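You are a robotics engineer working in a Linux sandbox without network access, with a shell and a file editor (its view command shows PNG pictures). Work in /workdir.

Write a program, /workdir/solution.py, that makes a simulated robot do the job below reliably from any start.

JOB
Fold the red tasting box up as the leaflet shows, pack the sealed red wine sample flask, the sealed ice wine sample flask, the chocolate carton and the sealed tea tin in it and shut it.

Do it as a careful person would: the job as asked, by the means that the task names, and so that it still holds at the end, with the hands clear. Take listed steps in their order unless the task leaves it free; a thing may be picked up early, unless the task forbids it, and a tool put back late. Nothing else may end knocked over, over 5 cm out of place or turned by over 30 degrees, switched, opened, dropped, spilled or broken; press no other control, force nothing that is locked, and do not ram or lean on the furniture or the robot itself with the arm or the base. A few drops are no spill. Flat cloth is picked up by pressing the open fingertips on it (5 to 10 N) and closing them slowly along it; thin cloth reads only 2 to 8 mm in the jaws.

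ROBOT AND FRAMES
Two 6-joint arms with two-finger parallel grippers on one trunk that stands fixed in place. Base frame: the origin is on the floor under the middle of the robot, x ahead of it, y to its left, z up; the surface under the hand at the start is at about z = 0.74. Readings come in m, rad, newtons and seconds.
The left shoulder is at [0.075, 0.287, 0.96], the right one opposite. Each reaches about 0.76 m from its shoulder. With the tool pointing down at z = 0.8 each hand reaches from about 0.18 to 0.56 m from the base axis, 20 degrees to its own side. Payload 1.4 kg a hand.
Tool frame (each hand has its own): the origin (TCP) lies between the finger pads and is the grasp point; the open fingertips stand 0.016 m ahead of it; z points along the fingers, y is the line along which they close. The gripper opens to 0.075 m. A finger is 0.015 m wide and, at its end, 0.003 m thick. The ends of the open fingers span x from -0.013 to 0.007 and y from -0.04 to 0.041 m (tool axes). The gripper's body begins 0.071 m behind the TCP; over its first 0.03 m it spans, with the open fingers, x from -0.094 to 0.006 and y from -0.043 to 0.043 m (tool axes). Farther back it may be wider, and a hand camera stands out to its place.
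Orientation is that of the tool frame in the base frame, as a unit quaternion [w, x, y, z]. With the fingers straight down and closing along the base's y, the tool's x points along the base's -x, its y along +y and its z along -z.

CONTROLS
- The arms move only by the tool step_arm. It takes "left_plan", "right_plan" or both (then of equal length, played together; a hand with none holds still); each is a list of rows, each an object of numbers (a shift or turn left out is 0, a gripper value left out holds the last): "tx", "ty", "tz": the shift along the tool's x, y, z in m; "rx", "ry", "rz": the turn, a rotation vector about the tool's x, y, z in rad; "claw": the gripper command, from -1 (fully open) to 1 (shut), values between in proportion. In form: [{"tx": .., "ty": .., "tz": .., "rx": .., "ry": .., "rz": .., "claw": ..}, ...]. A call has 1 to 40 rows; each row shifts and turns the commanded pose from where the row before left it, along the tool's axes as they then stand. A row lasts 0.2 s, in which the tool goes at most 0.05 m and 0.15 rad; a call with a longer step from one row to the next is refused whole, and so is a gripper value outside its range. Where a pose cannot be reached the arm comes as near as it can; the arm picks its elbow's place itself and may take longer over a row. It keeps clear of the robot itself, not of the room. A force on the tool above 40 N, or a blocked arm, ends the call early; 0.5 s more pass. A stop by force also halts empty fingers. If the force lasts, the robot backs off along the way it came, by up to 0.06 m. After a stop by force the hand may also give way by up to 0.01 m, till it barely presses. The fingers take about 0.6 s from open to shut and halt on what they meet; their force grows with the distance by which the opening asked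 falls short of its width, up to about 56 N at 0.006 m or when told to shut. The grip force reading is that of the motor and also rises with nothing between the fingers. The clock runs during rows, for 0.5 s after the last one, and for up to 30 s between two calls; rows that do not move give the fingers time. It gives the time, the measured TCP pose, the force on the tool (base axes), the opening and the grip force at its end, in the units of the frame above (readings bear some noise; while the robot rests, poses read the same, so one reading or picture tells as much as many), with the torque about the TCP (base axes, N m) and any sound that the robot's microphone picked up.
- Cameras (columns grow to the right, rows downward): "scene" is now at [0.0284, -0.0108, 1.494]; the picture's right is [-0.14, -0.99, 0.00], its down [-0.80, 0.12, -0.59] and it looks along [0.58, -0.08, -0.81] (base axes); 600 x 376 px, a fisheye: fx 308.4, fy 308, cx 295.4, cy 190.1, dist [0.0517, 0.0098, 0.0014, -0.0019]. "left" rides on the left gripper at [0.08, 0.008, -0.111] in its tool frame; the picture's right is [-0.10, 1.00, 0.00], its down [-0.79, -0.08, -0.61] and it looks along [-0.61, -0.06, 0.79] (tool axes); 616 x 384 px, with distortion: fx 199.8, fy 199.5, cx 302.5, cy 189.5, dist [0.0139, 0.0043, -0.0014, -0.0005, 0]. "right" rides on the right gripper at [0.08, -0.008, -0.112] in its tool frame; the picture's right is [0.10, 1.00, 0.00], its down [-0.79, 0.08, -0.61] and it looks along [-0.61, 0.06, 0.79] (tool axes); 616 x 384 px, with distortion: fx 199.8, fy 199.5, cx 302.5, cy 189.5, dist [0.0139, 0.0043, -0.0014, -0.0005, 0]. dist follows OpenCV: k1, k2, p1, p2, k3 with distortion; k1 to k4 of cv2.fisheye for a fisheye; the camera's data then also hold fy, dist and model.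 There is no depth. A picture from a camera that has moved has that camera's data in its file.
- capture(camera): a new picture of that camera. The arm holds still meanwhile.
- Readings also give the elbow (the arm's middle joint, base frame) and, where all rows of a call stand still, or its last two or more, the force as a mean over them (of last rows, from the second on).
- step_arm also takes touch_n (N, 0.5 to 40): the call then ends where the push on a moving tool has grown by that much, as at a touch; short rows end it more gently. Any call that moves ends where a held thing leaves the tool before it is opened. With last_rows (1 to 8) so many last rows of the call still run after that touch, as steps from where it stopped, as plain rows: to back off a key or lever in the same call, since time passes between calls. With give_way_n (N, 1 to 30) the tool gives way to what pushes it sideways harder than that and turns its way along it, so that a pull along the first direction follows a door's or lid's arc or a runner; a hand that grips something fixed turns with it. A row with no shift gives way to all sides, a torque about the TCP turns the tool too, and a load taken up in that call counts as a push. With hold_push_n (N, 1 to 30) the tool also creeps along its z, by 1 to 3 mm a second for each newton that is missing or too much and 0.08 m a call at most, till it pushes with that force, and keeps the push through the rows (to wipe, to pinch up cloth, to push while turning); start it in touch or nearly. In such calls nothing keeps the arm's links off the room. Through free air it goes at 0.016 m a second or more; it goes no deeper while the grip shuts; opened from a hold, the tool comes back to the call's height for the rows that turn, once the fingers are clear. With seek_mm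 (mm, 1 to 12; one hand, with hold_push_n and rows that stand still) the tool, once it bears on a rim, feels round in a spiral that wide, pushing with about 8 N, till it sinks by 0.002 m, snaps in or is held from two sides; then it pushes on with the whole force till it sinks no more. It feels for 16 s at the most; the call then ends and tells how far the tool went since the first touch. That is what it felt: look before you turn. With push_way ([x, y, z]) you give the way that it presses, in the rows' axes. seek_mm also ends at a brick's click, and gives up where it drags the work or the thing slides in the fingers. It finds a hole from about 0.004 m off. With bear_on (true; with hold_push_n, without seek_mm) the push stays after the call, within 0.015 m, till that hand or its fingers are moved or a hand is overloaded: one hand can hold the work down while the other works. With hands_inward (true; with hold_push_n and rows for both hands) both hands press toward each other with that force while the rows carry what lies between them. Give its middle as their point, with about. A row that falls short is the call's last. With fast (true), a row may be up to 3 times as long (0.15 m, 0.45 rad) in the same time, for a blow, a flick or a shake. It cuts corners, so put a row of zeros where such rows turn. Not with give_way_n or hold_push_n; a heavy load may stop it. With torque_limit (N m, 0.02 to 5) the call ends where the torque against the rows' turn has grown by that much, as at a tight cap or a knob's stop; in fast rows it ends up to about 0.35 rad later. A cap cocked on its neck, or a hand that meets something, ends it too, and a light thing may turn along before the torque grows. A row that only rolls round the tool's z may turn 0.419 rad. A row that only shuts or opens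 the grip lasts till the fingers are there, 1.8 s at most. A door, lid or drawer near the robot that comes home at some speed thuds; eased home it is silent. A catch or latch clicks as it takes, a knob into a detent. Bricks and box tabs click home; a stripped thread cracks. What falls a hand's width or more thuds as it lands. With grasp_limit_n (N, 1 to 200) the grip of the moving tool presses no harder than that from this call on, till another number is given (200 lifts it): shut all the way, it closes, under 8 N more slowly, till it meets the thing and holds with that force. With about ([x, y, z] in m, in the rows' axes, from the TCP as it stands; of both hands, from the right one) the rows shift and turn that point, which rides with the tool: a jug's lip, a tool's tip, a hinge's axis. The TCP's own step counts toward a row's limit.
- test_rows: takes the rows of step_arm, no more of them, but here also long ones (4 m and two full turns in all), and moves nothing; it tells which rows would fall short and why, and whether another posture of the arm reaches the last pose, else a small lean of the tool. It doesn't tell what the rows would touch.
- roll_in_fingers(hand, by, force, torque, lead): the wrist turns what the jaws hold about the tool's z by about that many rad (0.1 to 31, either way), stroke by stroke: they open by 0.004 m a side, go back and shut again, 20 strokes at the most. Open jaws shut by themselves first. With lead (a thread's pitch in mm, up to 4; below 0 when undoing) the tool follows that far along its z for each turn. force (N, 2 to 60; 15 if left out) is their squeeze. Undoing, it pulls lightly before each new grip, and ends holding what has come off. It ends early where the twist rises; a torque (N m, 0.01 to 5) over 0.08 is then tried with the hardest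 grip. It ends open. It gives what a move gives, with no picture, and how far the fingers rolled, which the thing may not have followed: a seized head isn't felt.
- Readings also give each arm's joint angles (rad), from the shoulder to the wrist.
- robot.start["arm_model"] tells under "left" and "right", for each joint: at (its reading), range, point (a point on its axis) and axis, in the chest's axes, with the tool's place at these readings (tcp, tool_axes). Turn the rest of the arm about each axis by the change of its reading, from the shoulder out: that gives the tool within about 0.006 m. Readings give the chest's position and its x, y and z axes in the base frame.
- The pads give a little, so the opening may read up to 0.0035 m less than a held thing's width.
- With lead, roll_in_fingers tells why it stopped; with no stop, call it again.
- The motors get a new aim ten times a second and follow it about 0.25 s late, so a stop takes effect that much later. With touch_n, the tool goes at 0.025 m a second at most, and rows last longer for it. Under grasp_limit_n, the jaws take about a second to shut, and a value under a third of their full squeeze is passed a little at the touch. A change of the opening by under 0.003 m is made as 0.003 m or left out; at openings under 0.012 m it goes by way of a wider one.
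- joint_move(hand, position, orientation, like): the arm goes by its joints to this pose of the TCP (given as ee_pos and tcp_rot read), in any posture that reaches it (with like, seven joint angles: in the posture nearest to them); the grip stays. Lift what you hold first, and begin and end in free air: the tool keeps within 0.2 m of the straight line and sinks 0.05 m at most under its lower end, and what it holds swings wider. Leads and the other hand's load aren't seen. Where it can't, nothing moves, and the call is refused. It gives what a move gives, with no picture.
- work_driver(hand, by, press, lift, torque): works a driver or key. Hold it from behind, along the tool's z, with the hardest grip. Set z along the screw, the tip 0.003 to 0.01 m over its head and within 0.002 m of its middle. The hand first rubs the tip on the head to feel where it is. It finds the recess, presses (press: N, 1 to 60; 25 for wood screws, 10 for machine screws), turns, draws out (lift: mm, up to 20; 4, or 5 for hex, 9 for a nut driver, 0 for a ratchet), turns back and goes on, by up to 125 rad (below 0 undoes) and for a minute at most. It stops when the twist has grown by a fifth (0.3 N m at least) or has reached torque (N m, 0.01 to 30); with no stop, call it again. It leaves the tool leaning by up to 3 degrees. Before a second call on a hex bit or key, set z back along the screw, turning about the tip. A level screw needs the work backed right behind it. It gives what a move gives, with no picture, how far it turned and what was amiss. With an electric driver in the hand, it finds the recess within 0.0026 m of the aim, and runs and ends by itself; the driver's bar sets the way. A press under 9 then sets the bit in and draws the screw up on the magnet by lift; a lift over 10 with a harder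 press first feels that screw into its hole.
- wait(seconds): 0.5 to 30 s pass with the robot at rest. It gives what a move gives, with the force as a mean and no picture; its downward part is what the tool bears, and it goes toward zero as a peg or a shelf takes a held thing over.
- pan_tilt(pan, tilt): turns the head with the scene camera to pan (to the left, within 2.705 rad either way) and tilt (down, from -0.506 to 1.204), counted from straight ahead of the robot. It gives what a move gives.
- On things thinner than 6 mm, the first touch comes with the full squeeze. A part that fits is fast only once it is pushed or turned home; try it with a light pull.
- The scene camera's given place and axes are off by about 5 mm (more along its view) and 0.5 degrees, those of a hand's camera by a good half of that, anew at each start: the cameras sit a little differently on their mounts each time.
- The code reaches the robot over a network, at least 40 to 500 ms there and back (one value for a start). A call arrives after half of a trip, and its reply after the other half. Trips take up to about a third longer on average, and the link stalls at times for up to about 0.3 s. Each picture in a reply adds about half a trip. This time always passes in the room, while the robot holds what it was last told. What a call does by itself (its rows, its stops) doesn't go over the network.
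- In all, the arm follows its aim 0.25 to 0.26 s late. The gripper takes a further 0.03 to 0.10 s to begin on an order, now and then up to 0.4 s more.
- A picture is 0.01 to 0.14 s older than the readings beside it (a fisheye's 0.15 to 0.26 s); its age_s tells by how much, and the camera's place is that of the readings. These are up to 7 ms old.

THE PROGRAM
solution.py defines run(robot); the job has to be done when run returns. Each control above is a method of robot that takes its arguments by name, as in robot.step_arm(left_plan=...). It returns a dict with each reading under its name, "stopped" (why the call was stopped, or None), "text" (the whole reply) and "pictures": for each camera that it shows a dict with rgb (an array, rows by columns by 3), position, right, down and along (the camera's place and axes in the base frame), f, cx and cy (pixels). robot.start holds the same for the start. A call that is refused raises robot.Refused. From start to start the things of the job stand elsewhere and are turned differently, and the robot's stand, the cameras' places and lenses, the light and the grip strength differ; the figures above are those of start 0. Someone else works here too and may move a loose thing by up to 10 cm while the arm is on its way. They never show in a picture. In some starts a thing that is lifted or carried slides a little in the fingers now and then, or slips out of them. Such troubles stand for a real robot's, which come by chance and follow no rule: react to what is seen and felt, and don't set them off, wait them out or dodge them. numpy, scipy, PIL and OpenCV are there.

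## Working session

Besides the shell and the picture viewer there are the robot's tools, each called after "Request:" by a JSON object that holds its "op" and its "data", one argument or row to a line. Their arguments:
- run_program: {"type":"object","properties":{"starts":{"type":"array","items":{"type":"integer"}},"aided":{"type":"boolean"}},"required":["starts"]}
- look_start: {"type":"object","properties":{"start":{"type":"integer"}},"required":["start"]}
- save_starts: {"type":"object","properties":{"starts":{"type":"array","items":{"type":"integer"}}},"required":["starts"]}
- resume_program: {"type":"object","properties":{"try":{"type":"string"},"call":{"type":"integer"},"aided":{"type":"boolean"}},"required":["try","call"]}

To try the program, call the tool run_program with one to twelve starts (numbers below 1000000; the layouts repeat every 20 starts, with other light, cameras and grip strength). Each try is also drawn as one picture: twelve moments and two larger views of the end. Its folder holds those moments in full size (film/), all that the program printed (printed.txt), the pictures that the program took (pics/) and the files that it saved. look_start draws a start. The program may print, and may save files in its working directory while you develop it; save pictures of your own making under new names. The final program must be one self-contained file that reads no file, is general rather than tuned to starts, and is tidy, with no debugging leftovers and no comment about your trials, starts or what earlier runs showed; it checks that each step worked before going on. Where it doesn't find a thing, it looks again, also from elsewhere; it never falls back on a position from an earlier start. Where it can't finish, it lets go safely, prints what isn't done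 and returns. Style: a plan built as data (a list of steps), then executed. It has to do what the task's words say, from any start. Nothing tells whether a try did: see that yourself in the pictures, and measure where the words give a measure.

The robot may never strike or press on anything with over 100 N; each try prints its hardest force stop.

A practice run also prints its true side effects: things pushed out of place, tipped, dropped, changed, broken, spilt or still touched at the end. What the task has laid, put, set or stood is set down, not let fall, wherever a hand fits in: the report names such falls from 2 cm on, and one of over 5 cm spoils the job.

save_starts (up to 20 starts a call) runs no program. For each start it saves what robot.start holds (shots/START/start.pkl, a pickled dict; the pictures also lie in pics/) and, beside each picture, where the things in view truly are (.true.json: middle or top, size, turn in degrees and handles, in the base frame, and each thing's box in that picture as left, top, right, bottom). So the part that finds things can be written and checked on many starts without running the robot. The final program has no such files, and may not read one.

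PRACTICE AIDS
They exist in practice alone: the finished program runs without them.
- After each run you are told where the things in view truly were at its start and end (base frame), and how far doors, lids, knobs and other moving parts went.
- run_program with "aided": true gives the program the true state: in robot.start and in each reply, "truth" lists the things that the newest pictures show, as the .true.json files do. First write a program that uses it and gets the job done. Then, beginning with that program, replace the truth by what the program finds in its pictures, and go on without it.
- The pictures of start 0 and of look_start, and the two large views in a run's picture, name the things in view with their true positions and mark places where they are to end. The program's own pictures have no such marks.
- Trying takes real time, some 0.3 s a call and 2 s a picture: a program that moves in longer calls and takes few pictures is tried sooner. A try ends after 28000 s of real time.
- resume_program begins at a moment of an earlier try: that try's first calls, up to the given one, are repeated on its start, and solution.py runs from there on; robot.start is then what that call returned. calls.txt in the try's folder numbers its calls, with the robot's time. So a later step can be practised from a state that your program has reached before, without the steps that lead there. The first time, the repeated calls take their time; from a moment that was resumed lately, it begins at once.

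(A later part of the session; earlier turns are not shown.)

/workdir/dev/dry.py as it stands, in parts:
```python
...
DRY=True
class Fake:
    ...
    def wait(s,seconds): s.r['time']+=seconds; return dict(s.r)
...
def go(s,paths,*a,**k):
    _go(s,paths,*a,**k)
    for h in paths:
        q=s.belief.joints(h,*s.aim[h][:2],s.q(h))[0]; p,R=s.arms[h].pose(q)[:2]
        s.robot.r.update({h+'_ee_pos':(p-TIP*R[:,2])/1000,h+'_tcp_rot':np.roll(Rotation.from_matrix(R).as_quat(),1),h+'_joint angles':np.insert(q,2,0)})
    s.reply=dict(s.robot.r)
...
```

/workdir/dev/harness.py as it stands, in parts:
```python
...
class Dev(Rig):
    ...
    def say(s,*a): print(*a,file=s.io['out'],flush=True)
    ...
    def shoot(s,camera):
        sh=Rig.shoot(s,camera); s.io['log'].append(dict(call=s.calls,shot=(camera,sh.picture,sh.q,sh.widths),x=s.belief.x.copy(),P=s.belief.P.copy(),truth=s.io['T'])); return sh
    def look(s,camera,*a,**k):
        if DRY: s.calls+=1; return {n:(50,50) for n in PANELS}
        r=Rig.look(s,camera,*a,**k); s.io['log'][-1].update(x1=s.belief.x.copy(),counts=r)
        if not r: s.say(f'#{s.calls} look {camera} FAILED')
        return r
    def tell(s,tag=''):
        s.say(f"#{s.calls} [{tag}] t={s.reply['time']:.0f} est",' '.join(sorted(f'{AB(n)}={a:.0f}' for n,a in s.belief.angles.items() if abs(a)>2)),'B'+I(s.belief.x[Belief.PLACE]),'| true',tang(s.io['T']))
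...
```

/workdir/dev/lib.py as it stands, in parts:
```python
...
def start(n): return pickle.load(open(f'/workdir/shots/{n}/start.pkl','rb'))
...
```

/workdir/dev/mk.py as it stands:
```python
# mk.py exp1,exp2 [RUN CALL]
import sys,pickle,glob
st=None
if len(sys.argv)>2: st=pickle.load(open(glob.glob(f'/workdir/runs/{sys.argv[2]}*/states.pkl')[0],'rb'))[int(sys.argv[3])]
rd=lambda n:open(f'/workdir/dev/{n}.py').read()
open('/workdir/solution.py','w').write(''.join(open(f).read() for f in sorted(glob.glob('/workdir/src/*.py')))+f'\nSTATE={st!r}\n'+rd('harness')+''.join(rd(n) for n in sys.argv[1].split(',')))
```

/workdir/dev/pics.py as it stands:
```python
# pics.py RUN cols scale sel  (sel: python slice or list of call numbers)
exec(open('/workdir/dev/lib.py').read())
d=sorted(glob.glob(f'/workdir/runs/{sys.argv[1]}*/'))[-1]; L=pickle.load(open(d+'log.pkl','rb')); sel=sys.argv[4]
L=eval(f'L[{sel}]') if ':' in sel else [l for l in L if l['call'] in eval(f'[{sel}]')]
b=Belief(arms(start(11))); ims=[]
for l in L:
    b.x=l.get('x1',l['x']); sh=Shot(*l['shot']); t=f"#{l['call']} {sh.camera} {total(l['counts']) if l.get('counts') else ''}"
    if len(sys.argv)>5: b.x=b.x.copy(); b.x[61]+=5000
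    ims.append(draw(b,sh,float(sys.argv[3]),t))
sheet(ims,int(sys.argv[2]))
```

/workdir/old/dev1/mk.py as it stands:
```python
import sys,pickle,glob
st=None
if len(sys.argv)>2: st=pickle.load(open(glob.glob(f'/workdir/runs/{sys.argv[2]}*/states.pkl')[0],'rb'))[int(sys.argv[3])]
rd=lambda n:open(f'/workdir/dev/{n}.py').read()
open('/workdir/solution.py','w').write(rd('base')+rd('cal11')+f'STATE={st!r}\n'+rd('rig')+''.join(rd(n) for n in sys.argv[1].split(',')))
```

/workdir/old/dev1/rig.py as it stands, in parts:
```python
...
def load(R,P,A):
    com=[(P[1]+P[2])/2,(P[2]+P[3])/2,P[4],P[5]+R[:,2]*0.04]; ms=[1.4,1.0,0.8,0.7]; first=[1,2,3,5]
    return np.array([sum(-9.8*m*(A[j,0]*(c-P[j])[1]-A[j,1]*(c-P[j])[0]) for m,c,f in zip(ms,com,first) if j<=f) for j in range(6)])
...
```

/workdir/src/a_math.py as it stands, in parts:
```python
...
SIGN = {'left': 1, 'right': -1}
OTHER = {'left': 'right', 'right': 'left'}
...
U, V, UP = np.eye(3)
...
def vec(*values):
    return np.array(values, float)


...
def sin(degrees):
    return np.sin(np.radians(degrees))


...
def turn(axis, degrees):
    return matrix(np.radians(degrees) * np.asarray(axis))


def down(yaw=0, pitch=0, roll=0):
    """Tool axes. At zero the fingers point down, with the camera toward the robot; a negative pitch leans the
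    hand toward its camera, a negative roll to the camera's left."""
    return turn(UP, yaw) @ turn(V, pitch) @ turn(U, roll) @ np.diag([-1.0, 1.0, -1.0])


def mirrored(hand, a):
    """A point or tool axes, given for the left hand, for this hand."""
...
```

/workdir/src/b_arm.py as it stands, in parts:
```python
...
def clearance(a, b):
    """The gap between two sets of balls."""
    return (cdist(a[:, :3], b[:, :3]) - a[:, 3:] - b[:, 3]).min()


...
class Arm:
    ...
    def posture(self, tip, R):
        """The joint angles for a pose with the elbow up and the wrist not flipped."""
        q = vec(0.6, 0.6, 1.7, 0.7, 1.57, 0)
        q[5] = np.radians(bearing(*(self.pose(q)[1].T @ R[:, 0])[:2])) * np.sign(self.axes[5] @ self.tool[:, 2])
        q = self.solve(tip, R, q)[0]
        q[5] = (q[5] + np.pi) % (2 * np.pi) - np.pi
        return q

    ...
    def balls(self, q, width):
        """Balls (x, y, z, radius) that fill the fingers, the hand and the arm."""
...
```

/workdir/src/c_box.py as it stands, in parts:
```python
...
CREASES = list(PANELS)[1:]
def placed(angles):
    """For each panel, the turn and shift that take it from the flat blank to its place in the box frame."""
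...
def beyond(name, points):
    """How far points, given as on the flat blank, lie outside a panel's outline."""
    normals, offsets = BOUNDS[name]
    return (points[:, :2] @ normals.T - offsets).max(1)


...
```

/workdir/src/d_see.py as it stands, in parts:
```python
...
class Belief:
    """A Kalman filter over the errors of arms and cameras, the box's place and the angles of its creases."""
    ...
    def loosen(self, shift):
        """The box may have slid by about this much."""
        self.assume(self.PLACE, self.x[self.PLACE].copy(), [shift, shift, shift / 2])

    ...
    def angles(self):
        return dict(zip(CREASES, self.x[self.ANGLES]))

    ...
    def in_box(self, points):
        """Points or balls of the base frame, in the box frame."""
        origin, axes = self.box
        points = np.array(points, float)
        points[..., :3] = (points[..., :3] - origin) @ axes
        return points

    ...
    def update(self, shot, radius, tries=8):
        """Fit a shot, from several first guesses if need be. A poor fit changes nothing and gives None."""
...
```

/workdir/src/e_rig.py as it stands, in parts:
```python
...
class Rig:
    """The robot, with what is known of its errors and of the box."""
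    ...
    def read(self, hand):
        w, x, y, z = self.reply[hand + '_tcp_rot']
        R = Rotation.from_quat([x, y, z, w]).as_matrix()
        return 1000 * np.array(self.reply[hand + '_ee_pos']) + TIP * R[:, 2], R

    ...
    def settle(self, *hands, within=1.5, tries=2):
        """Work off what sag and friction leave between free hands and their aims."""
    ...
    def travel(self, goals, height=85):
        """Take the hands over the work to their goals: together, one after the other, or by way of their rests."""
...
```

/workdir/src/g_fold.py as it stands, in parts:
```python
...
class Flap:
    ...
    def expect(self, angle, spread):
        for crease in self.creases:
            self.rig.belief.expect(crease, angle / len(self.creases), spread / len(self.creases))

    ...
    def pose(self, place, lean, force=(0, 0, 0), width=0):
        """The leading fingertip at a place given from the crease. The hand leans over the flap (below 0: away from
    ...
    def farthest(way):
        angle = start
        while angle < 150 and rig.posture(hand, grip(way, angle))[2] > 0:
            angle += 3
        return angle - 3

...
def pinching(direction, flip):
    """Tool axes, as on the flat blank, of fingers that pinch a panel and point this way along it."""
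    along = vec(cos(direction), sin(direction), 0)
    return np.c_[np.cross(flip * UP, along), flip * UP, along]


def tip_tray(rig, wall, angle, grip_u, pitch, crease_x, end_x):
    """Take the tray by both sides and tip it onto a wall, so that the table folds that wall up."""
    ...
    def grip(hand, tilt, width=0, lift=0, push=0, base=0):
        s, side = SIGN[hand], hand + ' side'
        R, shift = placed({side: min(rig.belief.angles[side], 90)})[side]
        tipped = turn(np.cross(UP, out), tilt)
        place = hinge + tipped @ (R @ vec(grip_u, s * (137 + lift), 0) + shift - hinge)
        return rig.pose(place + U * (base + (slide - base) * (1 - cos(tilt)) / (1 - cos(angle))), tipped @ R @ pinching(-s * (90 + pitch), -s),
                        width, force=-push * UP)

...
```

```bash
cd /workdir
cat > dev/t.py <<'E'
exec(open('/workdir/dev/lib.py').read())
class R0: start=start(8)
g=Rig(R0); g.belief.x[Belief.PLACE]=[float(sys.argv[1]),float(sys.argv[2]),0]
base={c:90 for c in CREASES}; base.update({'tuck':0,'right wing':0})
def clear(angles,balls,skip):
    gaps=[]
    for name,(R,shift) in placed(angles).items():
        if name in skip: continue
        flat=(balls[:,:3]-shift)@R; gaps.append((np.hypot(np.maximum(beyond(name,flat),0),flat[:,2])-balls[:,3]).min())
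    return min(gaps)
for flip in (-1,1):
  rows=[]
  dirs=(-90,-110,-125,-140)
  print('flip',flip,dirs)
  for a in (34,45,60,75,90,105,120,135,150):
    line=f'{a:4d} '
    for d in dirs:
      for w in range(0,166,10):
        b=34+(a-34)*0.5; A=dict(base,**{'back wall':b,'lid':a-b,'left wing':w}); R,s=placed(A)['left wing']
        aim=g.pose(R@vec(196,126,0)+s,R@pinching(d,flip),0); q,balls,free=g.posture('left',aim); balls=g.belief.in_box(balls)
        line+='.' if free<=0 else 't' if (balls[:,2]-balls[:,3]).min()<28 else 'c' if clear(A,balls,['left wing'])<1 else '#'
      line+='   '
    print(line)
E
python3 dev/t.py 330 0;python3 dev/t.py 380 0
```

```text
flip -1 (-90, -110, -125, -140)
  34 .t############...   ..##########.....   ....#####........   .................   
  45 .t############...   .############....   ..##########.....   ......##.........   
  60 .t############...   ##############...   .#############...   ..#########cc....   
  75 .t############...   ##############...   ###############..   ###########cccc..   
  90 .................   ##############...   ###############..   ###########ccccc.   
 105 .................   ####......ttc....   ##############...   ###########cccc..   
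 120 .................   ##...............   ###.......ttt....   ########...ccc...   
 135 .................   #................   #................   #...........t....   
 150 .................   .................   .................   .................   
flip 1 (-90, -110, -125, -140)
  34 .............#...   .t...............   .................   .................   
  45 .............#...   .#...........#...   .#...............   .................   
  60 .............#...   ##..........##...   ##..........##...   .#..........##...   
  75 ............##...   ##..........###..   ##..........###..   ##..........###..   
  90 .................   ##..........###..   ##.........####..   ##.........####c.   
 105 .................   ##..........ct...   ##..........####.   ##.........####cc   
 120 .................   ##...............   ##............t..   ##...........##cc   
 135 .................   #................   ##...............   ##..............c   
 150 .................   t................   .................   .................   
flip -1 (-90, -110, -125, -140)
  34 .t###########....   ...#######.......   .................   .................   
  45 .t############...   ..##########.....   ....######.......   .................   
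  60 .t############...   .#############...   ..###########....   ...########......   
  75 .t############...   ##############...   ##############...   ###########ccc...   
  90 .t..........t....   ###############..   ###############..   ###########ccccc.   
 105 .................   #####.....ttc....   ###############..   ###########ccccc.   
 120 .................   ###..............   #####......tt#...   ###########cccc..   
 135 .................   #................   ##...............   ####.......ttt...   
 150 .................   #................   .................   #................   
flip 1 (-90, -110, -125, -140)
  34 .................   .................   .................   .................   
  45 .............#...   .#...............   .................   .................   
  60 .............#...   .#...........#...   .#...........#...   .................   
  75 .............#...   ##..........###..   ##..........###..   ##..........###..   
  90 .................   ##..........###..   ##..........###..   ##..........###c.   
 105 .................   ##...........c...   ##..........####.   ##..........###cc   
 120 .................   ##...............   ##..........ttc..   ##..........c##cc   
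 135 .................   #................   ##...............   ##...........ttcc   
 150 .................   t................   #................   #..............tt   
```

```bash
cd /workdir && python3 - <<'E'
s=open('dev/t.py').read()
s=s.replace("base.update({'tuck':0,'right wing':0})","base.update({'left wing':85,'right wing':85})").replace("dirs=(-90,-110,-125,-140)","dirs=(-95,-110,-130,-150,-180)").replace("'left wing':w}","'tuck':w}").replace("placed(A)['left wing']","placed(A)['tuck']").replace("vec(196,126,0)","vec(268,72,0)").replace("['left wing'])<1","['tuck'])<1").replace("(34,45,60,75,90,105,120,135,150)","(45,60,75,90,105,120,135,150)")
open('dev/t2.py','w').write(s)
E
python3 dev/t2.py 350 0
```

```text
flip -1 (-95, -110, -130, -150, -180)
  45 ..########cccc...   ...#######ccc....   ....#######cc....   .....########....   ......########...   
  60 ##########cc.....   .#########cc.....   ..#########......   ...#########.....   ....########.....   
  75 ##########.......   ##########.......   ##########.......   .#########.......   ...########......   
  90 ########.........   ########.........   ########.........   #########........   .########........   
 105 ######...........   ######...........   #######..........   #######..........   ########.........   
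 120 ###..............   ####.............   ####.............   #####............   ######...........   
 135 #................   #................   #................   ###..............   ####.............   
 150 .................   .................   .................   #................   #................   
flip 1 (-95, -110, -130, -150, -180)
  45 .........cccccccc   ..########ccccc..   ...#######cccc...   ....#######cc....   .....########....   
  60 ........ccccccc..   ##########ccc....   .#########cc.....   ..#########c.....   ....########.....   
  75 ......ccccccc....   ##########c......   ##########.......   .#########.......   ..#....###.......   
  90 .....ccccc.......   #########........   ########.........   ########.........   .......##........   
 105 ....#cc..........   #######..........   #######..........   #######..........   ......#..........   
 120 ..##.............   #####............   #####............   ####.............   .....#...........   
 135 .................   ##...............   ##...............   ##...............   .................   
 150 .................   .................   .................   .................   .................   
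```

```bash
cd /workdir && cat > dev/t2.py <<'E'
exec(open('/workdir/dev/t.py').read().split('for flip')[0])
def wing(d,a,w):
    b=34+(a-34)*0.5; A=dict(base,**{'back wall':b,'lid':a-b,'left wing':w}); R,s=placed(A)['left wing']
    return g.posture('left',g.pose(R@vec(196,126,0)+s,R@pinching(d,-1),0))[1]
holds={}
for v in (-80,-60):
  for p in (-30,-45,-55): holds['front',v,p]=g.pose((-63,v,38),down(90,p),0)
for u in (-40,0,30):
  for p in (-50,0,25): holds['side',u,p]=g.pose((u,-106,36),down(0,p),0)
for u in (-30,20):
  for r in (45,65): holds['top',u,r]=g.pose((u,-96,50),down(0,0,r),0)
for k,aim in holds.items():
    q,balls,free=g.posture('right',aim)
    print(k,round(free),[round(min(clearance(balls,wing(d,85,w)) for w in range(90,m+1,10))) for d,m in ((-110,100),(-110,130),(-125,140),(-140,150))],
      round(min(clear(dict(base,**{'back wall':b,'lid':l}),g.belief.in_box(balls),['front wall','wall top','inner wall','right side','right front ear']) for b,l in ((34,0),(60,25),(80,45),(90,60)))))
E
python3 dev/t2.py 350 0
```

```text
('front', -80, -30) 102 [77, -35, -9, 1] -14
('front', -80, -45) 102 [110, 11, 12, 24] -10
('front', -80, -55) 102 [126, 45, 26, 39] -7
('front', -60, -30) 102 [56, -44, -19, -5] -14
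('front', -60, -45) 102 [92, -10, -1, 8] -14
('front', -60, -55) 102 [108, 23, 10, 25] -10
('side', -40, -50) -48 [67, 26, 18, 29] -12
('side', -40, 0) 94 [64, -35, -25, 3] -25
('side', -40, 25) 94 [98, 11, -36, -14] -21
('side', 0, -50) -4 [57, -5, 1, 8] -13
('side', 0, 0) 102 [79, -19, -38, 4] -25
('side', 0, 25) 51 [112, 13, -2, -13] -29
('side', 30, -50) 56 [56, -23, 2, -5] -11
('side', 30, 0) 102 [96, 4, -25, -5] -22
('side', 30, 25) 9 [123, 0, 12, 4] -14
('top', -30, 45) 86 [159, 69, 63, 60] -11
('top', -30, 65) 80 [160, 74, 83, 93] -11
('top', 20, 45) 102 [162, 69, 73, 60] -13
('top', 20, 65) 102 [173, 91, 88, 93] -9
```

```bash
cd /workdir && cat >> src/g_fold.py <<'E'
def fold_wing(rig, hand, keep=False):
    """Pinch a wing of the lid, stand the lid up by it and turn it in as far as the wrist goes."""
    s, wing, other = SIGN[hand], hand + ' wing', OTHER[hand]

    def grip(way, back, lid, angle, width=0, away=0, sink=0):
        places = placed({'back wall': back, 'lid': lid, wing: angle})
        R, shift = places[wing]
        return rig.pose(R @ vec(196, 126 * s, 0) + shift - sink * places['lid'][0][:, 2], R @ pinching(-s * way, -s), width, away * UP)

    def lid():
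        return rig.belief.angles['back wall'], rig.belief.angles['lid']

    def span(way):
        least = next((a for a in range(10, 36, 5) if rig.posture(hand, grip(way, *lid(), a, 36, 35, 35 * sin(a)))[2] > 0), None)
        most = next((a for a in range(150, 90, -2) if rig.posture(hand, grip(way, 55, 30, a))[2] > 0), None)
        return (most, least) if most and least else (0, 0)

    way = max((100, 108, 116, 124, 130), key=span)
    most, least = span(way)
    rig.say(wing, way, most, least)
    press = [rig.pose((-25, -96 * s, z), mirrored(other, down(0, 0, -60)), 0, force=-f * UP) for z, f in ((64, 0), (51, 0), (51, 10))]
    rig.travel({hand: grip(way, *lid(), least, 36, 35, 35 * sin(least)), other: press[0]}, 110)
    rig.go({other: press[1:]}, step=8)
    rig.belief.loosen(3)
    rig.look(hand, 12)
    rig.settle(hand, within=2.5, tries=1)
    rig.go({hand: [grip(way, *lid(), least, 36, 0, 35 * sin(least))]}, step=15)
    rig.shoot(hand)
    start = vec(*lid(), least)
    stages = [*np.linspace(start, (55, 30, 80), 6), *np.linspace((55, 30, 80), (55, 30, most), 8)[1:]]
    rig.go({hand: [grip(way, *start)] * 2 + [grip(way, *stage) for stage in stages]}, step=15)
    rig.wait(5)
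    rig.shoot('scene')
    back = 0.6 * most
    rig.go({hand: [grip(way, 55, 30, a) for a in np.linspace(most, back, 8)]}, step=15)
    rig.belief.expect(wing, back, 5)
    if keep:
        return lambda *a: grip(way, *a)
    rig.go({hand: [grip(way, 48, 12, back)] + [grip(way, 48, 12, back, 24)] * 3 + [grip(way, 48, 12, back, 24, 40)]}, step=15)
    rig.belief.expect('back wall', 46, 5)
    rig.belief.expect('lid', 12, 6)
    rig.belief.loosen(3)
    rig.look(other, 12)
    rig.look(hand, 12)
    rig.tell(wing)


def fold_tuck(rig, hand, grip):
    s, other = SIGN[hand], OTHER[hand]
    back, lid = 58, 42
    R0 = mirrored(hand, down(-90, -20))
    ahead = -np.sign(R0[0, 1]) * V

    def at(angle, width, radius=32, off=2, push=0):
        R, shift = placed({'back wall': back, 'lid': lid, 'tuck': angle})['tuck']
        for lean in range(90 - back - lid, -50, -2):
            aim = rig.pose(R @ vec(238.2 + radius, 45 * s, -off) + shift, turn(V, lean) @ R0, width, ahead * width / 2, push * R[:, 2])
            if rig.posture(hand, aim)[2] > 0:
                rig.say(angle, lean)
                return aim

    rig.go({other: [grip(back, lid, 80)]})
    rig.travel({hand: at(0, 0, 60, 20)}, 220)
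    rig.belief.expect('back wall', back, 4)
    rig.belief.expect('lid', lid, 4)
    rig.belief.expect(other + ' wing', 80, 4)
    rig.belief.loosen(5)
    rig.look(hand, 12)
    rig.tell('tuck')
    rig.go({hand: [at(0, 0, 32, 18), at(0, 0), at(30, 10, 32, 2, 1), at(60, 30, 32, 2, 2), at(90, 42, 33, 2, 3)]}, step=12)
    rig.shoot(hand)
    rig.go({hand: [at(115, 38, 33, 2, 4), at(140, 27, 35, 2, 4)]}, step=12)
    rig.go({hand: [at(165, 12, 36), at(176, 0, 36)]}, step=12)
    rig.shoot(hand)
    rig.wait(5)
    rig.go({hand: [at(150, 28), at(110, 40, 32, 4), at(90, 42, 32, 15)]}, step=12)
    rig.belief.expect('tuck', 104, 6)
    rig.look(hand, 12)
    rig.tell('tuck')


E
cat > dev/e5.py <<'E'
def main(g):
    tip_tray(g,'back wall',85,25,-46,250,340)
    if DRY: g.belief.expect('back wall',34)
    fold_wing(g,'left')
    grip=fold_wing(g,'right',True)
    fold_tuck(g,'left',grip)
    g.go({'right':[grip(52,26,85)]+[grip(52,26,85,24)]*3+[grip(52,26,85,24,40)]})
    g.belief.expect('back wall',52,5); g.belief.expect('lid',26,5); g.belief.loosen(6); g.look('left',12); g.look('right',12); g.tell()
    g.shoot('scene')
E
python3 dev/mk.py e5 020 142 && python3 dev/dry.py 8; tail -3 runs/020_start8/calls.txt
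```

```text
8 left wing 108 146 30
right wing 130 140 10
0 -10
0 -10
0 -10
30 -10
60 -10
90 -10
115 -10
140 -10
165 -10
176 -10
150 -10
110 -10
90 -10
 sim s 88
141 277.3 s capture
142 277.4 s capture
143 280.6 s step_arm
```

Request:
{"op": "resume_program", "data": {
  "try": "020_start8",
  "call": 143,
  "aided": true
}}

```text
start 8: the program ran to its end; ended at 379 s after 47 calls; force stops 0; side effects: tasting box flap is still touched; picture: runs/021_start8/film.png
truly, at the start (base frame, m): red tasting box middle [0.406, 0.012, 0.741], turned -95.0 degrees; sealed red wine sample flask middle [0.348, 0.291, 0.75], turned -89.0 degrees; red tasting box inside top [0.408, 0.012, 0.742], turned -95.0 degrees; sealed ice wine sample flask middle [0.5, 0.269, 0.75], turned -99.0 degrees; chocolate carton middle [0.305, -0.2, 0.75], turned 175.0 degrees; sealed tea tin middle [0.508, -0.208, 0.751], turned 47.0 degrees; red tasting box left front ear middle [0.327, 0.152, 0.741], turned to -0.0 degrees (shut 90.0, open 0.0); red tasting box right front ear middle [0.303, -0.11, 0.741], turned to -0.0 degrees (shut 90.0, open 0.0); red tasting box wall top middle [0.288, 0.023, 0.741], turned to -0.0 degrees (shut 90.0, open 0.0); red tasting box front wall middle [0.316, 0.021, 0.741], turned to -0.0 degrees (shut 90.0, open 0.0); red tasting box left side middle [0.419, 0.144, 0.741], turned to 0.0 degrees (shut 90.0, open 0.0); red tasting box inner wall middle [0.26, 0.026, 0.741], turned to -0.0 degrees (shut 90.0, open 0.0); red tasting box right side middle [0.394, -0.119, 0.741], turned to 0.0 degrees (shut 90.0, open 0.0); red tasting box left back ear middle [0.508, 0.135, 0.741], turned to 0.0 degrees (shut 90.0, open 0.0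); red tasting box back wall middle [0.497, 0.004, 0.741], turned to -0.0 degrees (shut 90.0, open 0.0); red tasting box right back ear middle [0.484, -0.127, 0.741], turned to 0.0 degrees (shut 90.0, open 0.0)
truly, at the end (base frame, m): red tasting box middle [0.275, -0.056, 0.741], turned -57.0 degrees; sealed red wine sample flask middle [0.348, 0.291, 0.75], turned -89.0 degrees; red tasting box inside top [0.276, -0.056, 0.742], turned -57.0 degrees; sealed ice wine sample flask middle [0.5, 0.269, 0.75], turned -99.0 degrees; chocolate carton middle [0.31, -0.22, 0.75], turned -180.0 degrees; sealed tea tin middle [0.508, -0.208, 0.751], turned 47.0 degrees; red tasting box lid flap middle [0.386, 0.017, 0.922], turned to 7.3 degrees (shut 90.0, open 0.0); red tasting box right lid wing middle [0.412, -0.092, 0.85], turned to 81.4 degrees (shut 90.0, open 0.0); red tasting box lid middle [0.369, 0.006, 0.842], turned to 19.6 degrees (shut 90.0, open 0.0); red tasting box left lid wing middle [0.297, 0.083, 0.851], turned to 85.0 degrees (shut 90.0, open 0.0); red tasting box right back ear middle [0.371, -0.087, 0.767], turned to 87.9 degrees (shut 90.0, open 0.0); red tasting box right side middle [0.334, -0.145, 0.767], turned to 89.9 degrees (shut 90.0, open 0.0); red tasting box back wall middle [0.342, -0.012, 0.762], turned to 54.1 degrees (shut 90.0, open 0.0); red tasting box left back ear middle [0.285, 0.045, 0.767], turned to 87.1 degrees (shut 90.0, open 0.0); red tasting box wall top middle [0.223, -0.091, 0.794], turned to 76.6 degrees (shut 90.0, open 0.0); red tasting box inner wall middle [0.226, -0.089, 0.769], turned to 102.5 degrees (shut 90.0, open 0.0)
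truly, parts that move: red tasting box left front ear turns from 90 (shut) to 0 (open) degrees: -0 at the start, -0 to 89.6 on the way, 89.6 at the end; red tasting box right front ear turns from 90 (shut) to 0 (open) degrees: -0 at the start, -0 to 89.6 on the way, 89.6 at the end; red tasting box wall top turns from 90 (shut) to 0 (open) degrees: -0 at the start, -0 to 88.3 on the way, 76.6 at the end; red tasting box front wall turns from 90 (shut) to 0 (open) degrees: -0 at the start, -0 to 89.6 on the way, 89.6 at the end; red tasting box left side turns from 90 (shut) to 0 (open) degrees: 0 at the start, 0 to 89.3 on the way, 88.7 at the end; red tasting box inner wall turns from 90 (shut) to 0 (open) degrees: -0 at the start, -0 to 102.5 on the way, 102.5 at the end; red tasting box right side turns from 90 (shut) to 0 (open) degrees: 0 at the start, 0 to 91 on the way, 89.9 at the end; red tasting box left back ear turns from 90 (shut) to 0 (open) degrees: 0 at the start, 0 to 89.2 on the way, 87.1 at the end
```

```bash
cd /workdir && d=$(ls -d runs/* | tail -1); echo $d; sed -E 's/ (FW|IW|WT|LFE|RFE|LS|RS)=[0-9]+//g' $d/out.txt | cut -c1-200; python3 dev/pics.py $(basename $d) 4 0.6 5:17
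```

```text
runs/021_start8
#146 both l 27,108,33 e 2,2,1 F -2,0,1 w24 r 22,-106,30 e -3,0,-1 F 0,0,0 w23 | LBE=80 RBE=86 B392,22,741,-5,0
#148 both l -108,106,43 e 4,-1,0 F 0,0,2 w1 r -108,-104,42 e 4,2,-1 F 1,1,2 w1 | BW=84 LBE=89 RBE=89 B253,36,805,-6,84
#151 both l -26,105,68 e 1,-1,-3 F -1,1,-1 w20 r -28,-108,68 e -1,-2,-4 F 0,0,-2 w20 | BW=33 LBE=85 RBE=87 B342,27,741,-5,0
#153 [back wall] t=302 est BW=33 LBE=82 RBE=86 B340,28,-5 | true BW=33 LBE=85 RBE=87 B342,27,741,-5,0
left wing 108 146 35
#155 fold_wing r -26,-97,47 e -1,-1,-4 F -1,0,11 w0 | BW=33 LBE=85 RBE=87 B342,27,741,-5,0
#157 fold_wing l 178,122,61 e 0,0,-6 F 6,1,-1 w36 | BW=33 LBE=85 RBE=87 B342,27,741,-5,0
#159 fold_wing l 88,82,124 e -1,0,0 F -3,6,1 w1 | BW=61 L=22 LBE=88 LW=146 RBE=88 B342,28,741,-5,0
#162 fold_wing l 80,102,124 e 2,-1,0 F 0,-1,1 w1 | L=27 LBE=87 LW=88 RBE=88 B342,27,741,-5,0
#163 fold_wing l 93,103,148 e 1,-2,-2 F 1,0,0 w24 | BW=35 L=10 LBE=85 LW=85 RBE=86 B342,27,741,-5,0
#165 [left wing] t=330 est BW=35 L=11 LBE=82 LW=84 RBE=86 B341,27,-5 | true L=10 LBE=85 LW=85 RBE=86 B342,27,741,-5,0
right wing 130 140 25
#167 fold_wing l -26,96,52 e -1,0,1 F -2,0,10 w0 | BW=32 L=10 LBE=84 RBE=86 B340,23,741,-6,0
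#168 look right FAILED
#169 fold_wing r 163,-127,77 e -4,-3,-7 F 5,-1,-1 w36 | BW=32 L=10 LBE=84 RBE=86 B340,23,741,-6,0
#171 fold_wing r 85,-88,125 e -1,-4,1 F 1,1,0 w1 | L=23 LBE=88 LW=85 RBE=88 RW=140 T=-3 B341,22,743,-5,1
#174 fold_wing r 78,-107,123 e 0,-3,-1 F 1,1,0 w1 | L=25 LBE=88 LW=85 RBE=88 RW=85 B342,22,742,-5,1
#175 fold_tuck r 57,-109,119 e 1,-3,0 F 1,-1,0 w1 | L=36 LBE=88 LW=85 RBE=88 RW=82 B342,23,741,-5,0
0 -10
#177 [tuck] t=361 est BW=63 L=36 LBE=82 LW=85 RBE=86 RW=79 B341,22,-5 | true BW=65 L=34 LW=85 RBE=88 RW=82 B343,24,741,-4,0
0 -10
0 -10
30 -10
60 -10
90 -10
#178 fold_tuck l 74,43,171 e 15,-2,7 F 1,0,4 w41 | BW=67 L=32 LBE=88 LW=85 RBE=89 RW=89 T=19 B333,16,742,4,0
115 -10
140 -10
#180 fold_tuck l 90,41,147 e 24,-4,9 F -1,2,3 w27 | BW=67 L=32 LBE=88 LW=85 RBE=89 RW=89 T=14 B333,16,742,4,0
165 -10
176 -10
#181 fold_tuck l 82,41,136 e 8,-4,7 F 0,0,1 w0 | BW=68 L=32 LBE=88 LW=85 RBE=89 RW=89 T=18 B333,16,742,4,0
150 -10
110 -10
90 -10
#184 fold_tuck l 63,47,172 e 5,2,-5 F 1,0,-2 w43 | BW=70 L=30 LBE=88 LW=85 RBE=89 RW=96 T=12 B324,11,742,10,1
#185 look left FAILED
#185 [tuck] t=375 est BW=63 L=36 LBE=82 LW=85 RBE=86 RW=79 T=104 B341,22,-5 | true BW=70 L=30 LBE=88 LW=85 RBE=89 RW=96 T=12 B324,11,742,10,1
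#186 main r 67,-106,153 e 1,1,-2 F 1,0,0 w24 | BW=54 L=20 LBE=87 LW=85 RBE=88 RW=82 T=7 B275,-56,741,33,0
#187 look left FAILED
#188 look right FAILED
#188 [] t=378 est BW=52 L=26 LBE=82 LW=85 RBE=86 RW=79 T=104 B341,22,-5 | true BW=54 L=20 LBE=87 LW=85 RBE=88 RW=81 T=7 B275,-56,741,33,0
```

View /workdir/view/a.jpg

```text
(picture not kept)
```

```bash
cd /workdir
python3 - <<'E'
import pickle
L=pickle.load(open('runs/021_start8/log.pkl','rb'))
for l in L:
    print(l['call'],{t['name'][16:]:t['now'] for t in l['truth'] or [] if t['name'][16:] in ('wall top','inner wall','front wall','left side','right side')})
E
grep -n '!!' runs/021_start8/out.txt; sed -n 143,180p runs/021_start8/calls.txt | tr '\n' ';'
```

```text
144 {'left side': 89.1, 'right side': 89.1, 'wall top': 88.3, 'inner wall': 90.9, 'front wall': 89.5}
145 {'left side': 89.1, 'right side': 89.1, 'wall top': 88.3, 'front wall': 89.5}
150 {'right side': 89.7, 'left side': 88.6, 'wall top': 76.6, 'front wall': 89.6}
152 {'left side': 89.3, 'right side': 90.1, 'wall top': 76.6, 'inner wall': 102.5, 'front wall': 89.6}
153 {'left side': 89.3, 'right side': 90.1, 'wall top': 76.6, 'inner wall': 102.5, 'front wall': 89.6}
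156 {'right side': 90.3, 'wall top': 76.6, 'inner wall': 102.5, 'front wall': 89.6}
158 {'right side': 90.3, 'wall top': 76.6, 'inner wall': 102.5, 'front wall': 89.6, 'left side': 89.3}
161 {'right side': 89.9, 'wall top': 76.6, 'inner wall': 102.5, 'front wall': 89.6, 'left side': 88.6}
164 {'right side': 89.9, 'wall top': 76.6, 'inner wall': 102.5, 'front wall': 89.6, 'left side': 88.6}
165 {'right side': 89.9, 'wall top': 76.6, 'inner wall': 102.5, 'front wall': 89.6, 'left side': 88.6}
168 {'left side': 88.7, 'wall top': 76.6, 'inner wall': 102.5, 'front wall': 89.6}
170 {'left side': 88.7, 'wall top': 76.6, 'inner wall': 102.5, 'front wall': 89.6}
173 {'left side': 89.1, 'wall top': 76.6, 'inner wall': 102.5, 'front wall': 89.6}
177 {'right side': 89.9, 'wall top': 76.6, 'inner wall': 102.5, 'front wall': 89.6}
179 {'right side': 89.9, 'wall top': 76.6, 'inner wall': 102.5}
182 {'right side': 89.9, 'wall top': 76.6, 'left side': 88.7}
185 {'right side': 89.9, 'wall top': 76.6, 'inner wall': 102.5}
187 {'right side': 89.9, 'wall top': 76.6, 'inner wall': 102.5}
188 {'right side': 89.9, 'wall top': 76.6, 'inner wall': 102.5}
189 {'right side': 89.9, 'wall top': 76.6, 'inner wall': 102.5}
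143 280.6 s step_arm;144 283.6 s step_arm;145 283.6 s capture;146 284.1 s capture;147 285.8 s step_arm;148 286.6 s step_arm;149 291.1 s step_arm;150 296.6 s wait;151 296.7 s capture;152 301.8 s step_arm;153 301.9 s capture;154 302.4 s capture;155 307.1 s step_arm;156 308.9 s step_arm;157 309.0 s capture;158 310.3 s step_arm;159 310.3 s capture;160 317.7 s step_arm;161 323.3 s wait;162 323.3 s capture;163 326.9 s step_arm;164 329.8 s step_arm;165 329.8 s capture;166 330.3 s capture;167 335.2 s step_arm;168 337.0 s step_arm;169 337.1 s capture;170 338.8 s step_arm;171 338.8 s capture;172 345.9 s step_arm;173 351.5 s wait;174 351.5 s capture;175 355.2 s step_arm;176 356.6 s step_arm;177 361.4 s step_arm;178 361.5 s capture;179 364.4 s step_arm;180 364.5 s capture;
```

```bash
cd /workdir
python3 - <<'E'
s=open('/workdir/src/g_fold.py').read()
s=s.replace("R, shift = placed({side: min(rig.belief.angles[side], 90)})[side]","R, shift = placed({side: 92 if out[0] > 0 else min(rig.belief.angles[side], 88)})[side]")
s=s[:s.index('def fold_wing')]
s+='''def fold_lid_flap(rig, hand, flap):
    """Pinch a wing or the tuck, and turn it in as far as the wrist goes, with the lid where that is farthest."""
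    s, other = SIGN[hand], OTHER[hand]
    spot, ways, lids = ((262, 60), (130, 140, 150, 165), [(45, 15), (45, 25)]) if flap == 'tuck' else \\
        ((196, 126), (100, 108, 116, 124, 130), [(45, 42)])

    def grip(way, back, lid, angle, width=0, away=0, sink=0):
        places = placed({'back wall': back, 'lid': lid, flap: angle})
        R, shift = places[flap]
        return rig.pose(R @ mirrored(hand, (*spot, 0)) + shift - sink * sin(angle) * places['lid'][0][:, 2],
                        R @ pinching(-s * way, -s), width, away * UP)

    def reaches(*stage):
        return rig.posture(hand, grip(*stage))[2] > 0

    def lid():
        return rig.belief.angles['back wall'], rig.belief.angles['lid']

    def span(choice):
        way, bent = choice
        least = next((a for a in range(10, 41, 5) if reaches(way, *lid(), a, 36, 35, 35) and reaches(way, *lid(), a)), None)
        most = next((a for a in range(110 if flap == 'tuck' else 150, 80, -2) if reaches(way, *bent, a)), None)
        return (most, -least) if most and least else (0, 0)

    way, bent = max(((way, bent) for way in ways for bent in lids), key=span)
    most, least = np.abs(span((way, bent)))
    rig.say(flap, way, bent, most, least)
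    press = [rig.pose((-25, -96 * s, z), mirrored(other, down(0, 0, -60)), 0, force=-f * UP) for z, f in ((64, 0), (51, 0), (51, 8))]
    rig.travel({hand: grip(way, *lid(), least, 36, 35, 35), other: press[0]}, 110)
    rig.go({other: press[1:]}, step=8)
    rig.belief.loosen(3)
    rig.look(hand, 12)
    rig.settle(hand, within=2.5, tries=1)
    rig.go({hand: [grip(way, *lid(), least, 36, 0, 35)]}, step=15)
    rig.shoot(hand)
    start, rest = vec(*lid(), least), 0.58 * most
    stages = [start, start, *np.linspace(start, (*bent, 80), 6), *np.linspace((*bent, 80), (*bent, most), 8)[1:]]
    rig.go({hand: [grip(way, *stage) for stage in stages]}, step=15)
    rig.wait(5)
    rig.go({hand: [grip(way, *bent, a) for a in np.linspace(most, rest, 8)]}, step=15)
    free = (40, 20)
    if flap == 'tuck':
        far = next(a for a in range(66, 20, -3) if reaches(way, 50, a, 45))
        rig.say('far', far)
        rig.go({hand: [grip(way, *stage) for stage in np.linspace((*bent, rest), (50, far, 45), 5)]}, step=15)
        rig.wait(3)
        free = (48, 0.55 * far)
    rig.go({hand: [grip(way, *free, rest)] + [grip(way, *free, rest, 24)] * 3 + [grip(way, *free, rest, 24, 45)]}, step=15)
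    for crease, angle in zip(('back wall', 'lid', flap), (*free, rest)):
        rig.belief.expect(crease, angle, 6)
    rig.belief.loosen(3)
    rig.look(other, 12)
    rig.look(hand, 12)
    rig.tell(flap)
    if flap != 'tuck':
        rig.go({hand: [rig.pose((0, 200 * s, 150), mirrored(hand, down(-30, -30)), 0)]})


E
open('/workdir/src/g_fold.py','w').write(s)
E
cat > dev/e5.py <<'E'
def main(g):
    tip_tray(g,'back wall',85,25,-46,250,345)
    if DRY: g.belief.expect('back wall',34)
    fold_lid_flap(g,'left','left wing')
    fold_lid_flap(g,'right','right wing')
    fold_lid_flap(g,'right','tuck')
    g.shoot('scene')
E
python3 dev/mk.py e5 020 142 && python3 dev/dry.py 8
```

```text
  File "<stdin>", line 4
    s+='''def fold_lid_flap(rig, hand, flap):
       ^
SyntaxError: unterminated triple-quoted string literal (detected at line 61)
bash: syntax error near unexpected token `'/workdir/src/g_fold.py','w''
bash: `open('/workdir/src/g_fold.py','w').write(s)'
```

```bash
cd /workdir && python3 - <<'EOF'
s=open('/workdir/src/g_fold.py').read()
s=s.replace("R, shift = placed({side: min(rig.belief.angles[side], 90)})[side]","R, shift = placed({side: 92 if out[0] > 0 else min(rig.belief.angles[side], 88)})[side]")
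s=s[:s.index('def fold_wing')]
open('/workdir/src/g_fold.py','w').write(s)
EOF
cat > src/h_lid.py <<'EOF'
def fold_lid_flap(rig, hand, flap):
    """Pinch a wing or the tuck, and turn it in as far as the wrist goes, with the lid where that is farthest."""
    s, other = SIGN[hand], OTHER[hand]
    spot, ways, lids = ((262, 60), (130, 140, 150, 165), [(45, 15), (45, 25)]) if flap == 'tuck' else \
        ((196, 126), (100, 108, 116, 124, 130), [(45, 42)])

    def grip(way, back, lid, angle, width=0, away=0, sink=0):
        places = placed({'back wall': back, 'lid': lid, flap: angle})
        R, shift = places[flap]
        return rig.pose(R @ mirrored(hand, (*spot, 0)) + shift - sink * sin(angle) * places['lid'][0][:, 2],
                        R @ pinching(-s * way, -s), width, away * UP)

    def reaches(*stage):
        return rig.posture(hand, grip(*stage))[2] > 0

    def lid():
        return rig.belief.angles['back wall'], rig.belief.angles['lid']

    def span(choice):
        way, bent = choice
        least = next((a for a in range(10, 41, 5) if reaches(way, *lid(), a, 36, 35, 35) and reaches(way, *lid(), a)), None)
        most = next((a for a in range(110 if flap == 'tuck' else 150, 80, -2) if reaches(way, *bent, a)), None)
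        return (most, -least) if most and least else (0, 0)

    way, bent = max(((way, bent) for way in ways for bent in lids), key=span)
    most, least = np.abs(span((way, bent)))
    rig.say(flap, way, bent, most, least)
    press = [rig.pose((-25, -96 * s, z), mirrored(other, down(0, 0, -60)), 0, force=-f * UP) for z, f in ((64, 0), (51, 0), (51, 8))]
    rig.travel({hand: grip(way, *lid(), least, 36, 35, 35), other: press[0]}, 110)
    rig.go({other: press[1:]}, step=8)
    rig.belief.loosen(3)
    rig.look(hand, 12)
    rig.settle(hand, within=2.5, tries=1)
    rig.go({hand: [grip(way, *lid(), least, 36, 0, 35)]}, step=15)
    rig.shoot(hand)
    start, rest = vec(*lid(), least), 0.58 * most
    stages = [start, start, *np.linspace(start, (*bent, 80), 6), *np.linspace((*bent, 80), (*bent, most), 8)[1:]]
    rig.go({hand: [grip(way, *stage) for stage in stages]}, step=15)
    rig.wait(5)
    rig.go({hand: [grip(way, *bent, a) for a in np.linspace(most, rest, 8)]}, step=15)
    free = (40, 20)
    if flap == 'tuck':
        far = next(a for a in range(66, 20, -3) if reaches(way, 50, a, 45))
        rig.say('far', far)
        rig.go({hand: [grip(way, *stage) for stage in np.linspace((*bent, rest), (50, far, 45), 5)]}, step=15)
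        rig.wait(3)
        free = (48, 0.55 * far)
    rig.go({hand: [grip(way, *free, rest)] + [grip(way, *free, rest, 24)] * 3 + [grip(way, *free, rest, 24, 45)]}, step=15)
    for crease, angle in zip(('back wall', 'lid', flap), (*free, rest)):
        rig.belief.expect(crease, angle, 6)
    rig.belief.loosen(3)
    rig.look(other, 12)
    rig.look(hand, 12)
    rig.tell(flap)


EOF
cat > dev/e5.py <<'EOF'
def main(g):
    tip_tray(g,'back wall',85,25,-46,250,345)
    if DRY: g.belief.expect('back wall',34)
    fold_lid_flap(g,'left','left wing')
    fold_lid_flap(g,'right','right wing')
    g.go({'right':[g.pose((60,-110,200),down(0,-30),20)]})
    fold_lid_flap(g,'right','tuck')
    g.shoot('scene')
EOF
python3 dev/mk.py e5 020 142 && python3 dev/dry.py 8
```

```text
8 left wing 108 (45, 42) 146 35
right wing 130 (45, 42) 142 10
tuck 140 (45, 15) 110 25
far 66
 sim s 102
```

Request:
{"op": "resume_program", "data": {
  "try": "020_start8",
  "call": 143,
  "aided": true
}}

```text
start 8: the program ran to its end; ended at 397 s after 49 calls; force stops 0; side effects: tasting box left side is still touched; picture: runs/022_start8/film.png
truly, at the start (base frame, m): red tasting box middle [0.406, 0.012, 0.741], turned -95.0 degrees; sealed red wine sample flask middle [0.348, 0.291, 0.75], turned -89.0 degrees; red tasting box inside top [0.408, 0.012, 0.742], turned -95.0 degrees; sealed ice wine sample flask middle [0.5, 0.269, 0.75], turned -99.0 degrees; chocolate carton middle [0.305, -0.2, 0.75], turned 175.0 degrees; sealed tea tin middle [0.508, -0.208, 0.751], turned 47.0 degrees; red tasting box left front ear middle [0.327, 0.152, 0.741], turned to -0.0 degrees (shut 90.0, open 0.0); red tasting box right front ear middle [0.303, -0.11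, 0.741], turned to -0.0 degrees (shut 90.0, open 0.0); red tasting box wall top middle [0.288, 0.023, 0.741], turned to -0.0 degrees (shut 90.0, open 0.0); red tasting box front wall middle [0.316, 0.021, 0.741], turned to -0.0 degrees (shut 90.0, open 0.0); red tasting box left side middle [0.419, 0.144, 0.741], turned to 0.0 degrees (shut 90.0, open 0.0); red tasting box inner wall middle [0.26, 0.026, 0.741], turned to -0.0 degrees (shut 90.0, open 0.0); red tasting box right side middle [0.394, -0.119, 0.741], turned to 0.0 degrees (shut 90.0, open 0.0); red tasting box left back ear middle [0.508, 0.135, 0.741], turned to 0.0 degrees (shut 90.0, open 0.0); red tasting box back wall middle [0.497, 0.004, 0.741], turned to -0.0 degrees (shut 90.0, open 0.0); red tasting box right back ear middle [0.484, -0.127, 0.741], turned to 0.0 degrees (shut 90.0, open 0.0)
truly, at the end (base frame, m): red tasting box middle [0.348, 0.026, 0.741], turned -95.0 degrees; sealed red wine sample flask middle [0.348, 0.291, 0.75], turned -89.0 degrees; red tasting box inside top [0.349, 0.026, 0.742], turned -95.0 degrees; sealed ice wine sample flask middle [0.5, 0.269, 0.75], turned -99.0 degrees; chocolate carton middle [0.305, -0.2, 0.75], turned 175.0 degrees; sealed tea tin middle [0.508, -0.208, 0.751], turned 47.0 degrees; red tasting box left side middle [0.357, 0.131, 0.767], turned to 91.5 degrees (shut 90.0, open 0.0); red tasting box left front ear middle [0.292, 0.107, 0.766], turned to 89.6 degrees (shut 90.0, open 0.0); red tasting box left back ear middle [0.417, 0.098, 0.766], turned to 88.6 degrees (shut 90.0, open 0.0); red tasting box right lid wing middle [0.456, -0.088, 0.841], turned to 83.1 degrees (shut 90.0, open 0.0); red tasting box wall top middle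 [0.286, 0.031, 0.793], turned to 79.5 degrees (shut 90.0, open 0.0); red tasting box inner wall middle [0.289, 0.031, 0.768], turned to 99.6 degrees (shut 90.0, open 0.0); red tasting box front wall middle [0.283, 0.032, 0.767], turned to 89.6 degrees (shut 90.0, open 0.0); red tasting box lid flap middle [0.497, 0.014, 0.9], turned to 63.3 degrees (shut 90.0, open 0.0); red tasting box left lid wing middle [0.474, 0.12, 0.841], turned to 84.6 degrees (shut 90.0, open 0.0); red tasting box lid middle [0.481, 0.015, 0.828], turned to 21.7 degrees (shut 90.0, open 0.0)
truly, parts that move: red tasting box left front ear turns from 90 (shut) to 0 (open) degrees: -0 at the start, -0 to 89.6 on the way, 89.6 at the end; red tasting box right front ear turns from 90 (shut) to 0 (open) degrees: -0 at the start, -0 to 89.6 on the way, 89.6 at the end; red tasting box wall top turns from 90 (shut) to 0 (open) degrees: -0 at the start, -0 to 88.3 on the way, 79.5 at the end; red tasting box front wall turns from 90 (shut) to 0 (open) degrees: -0 at the start, -0 to 89.6 on the way, 89.6 at the end; red tasting box left side turns from 90 (shut) to 0 (open) degrees: 0 at the start, 0 to 91.5 on the way, 91.5 at the end; red tasting box inner wall turns from 90 (shut) to 0 (open) degrees: -0 at the start, -0 to 99.7 on the way, 99.6 at the end; red tasting box right side turns from 90 (shut) to 0 (open) degrees: 0 at the start, 0 to 91.5 on the way, 90.7 at the end; red tasting box left back ear turns from 90 (shut) to 0 (open) degrees: 0 at the start, 0 to 89.4 on the way, 88.6 at the end
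```

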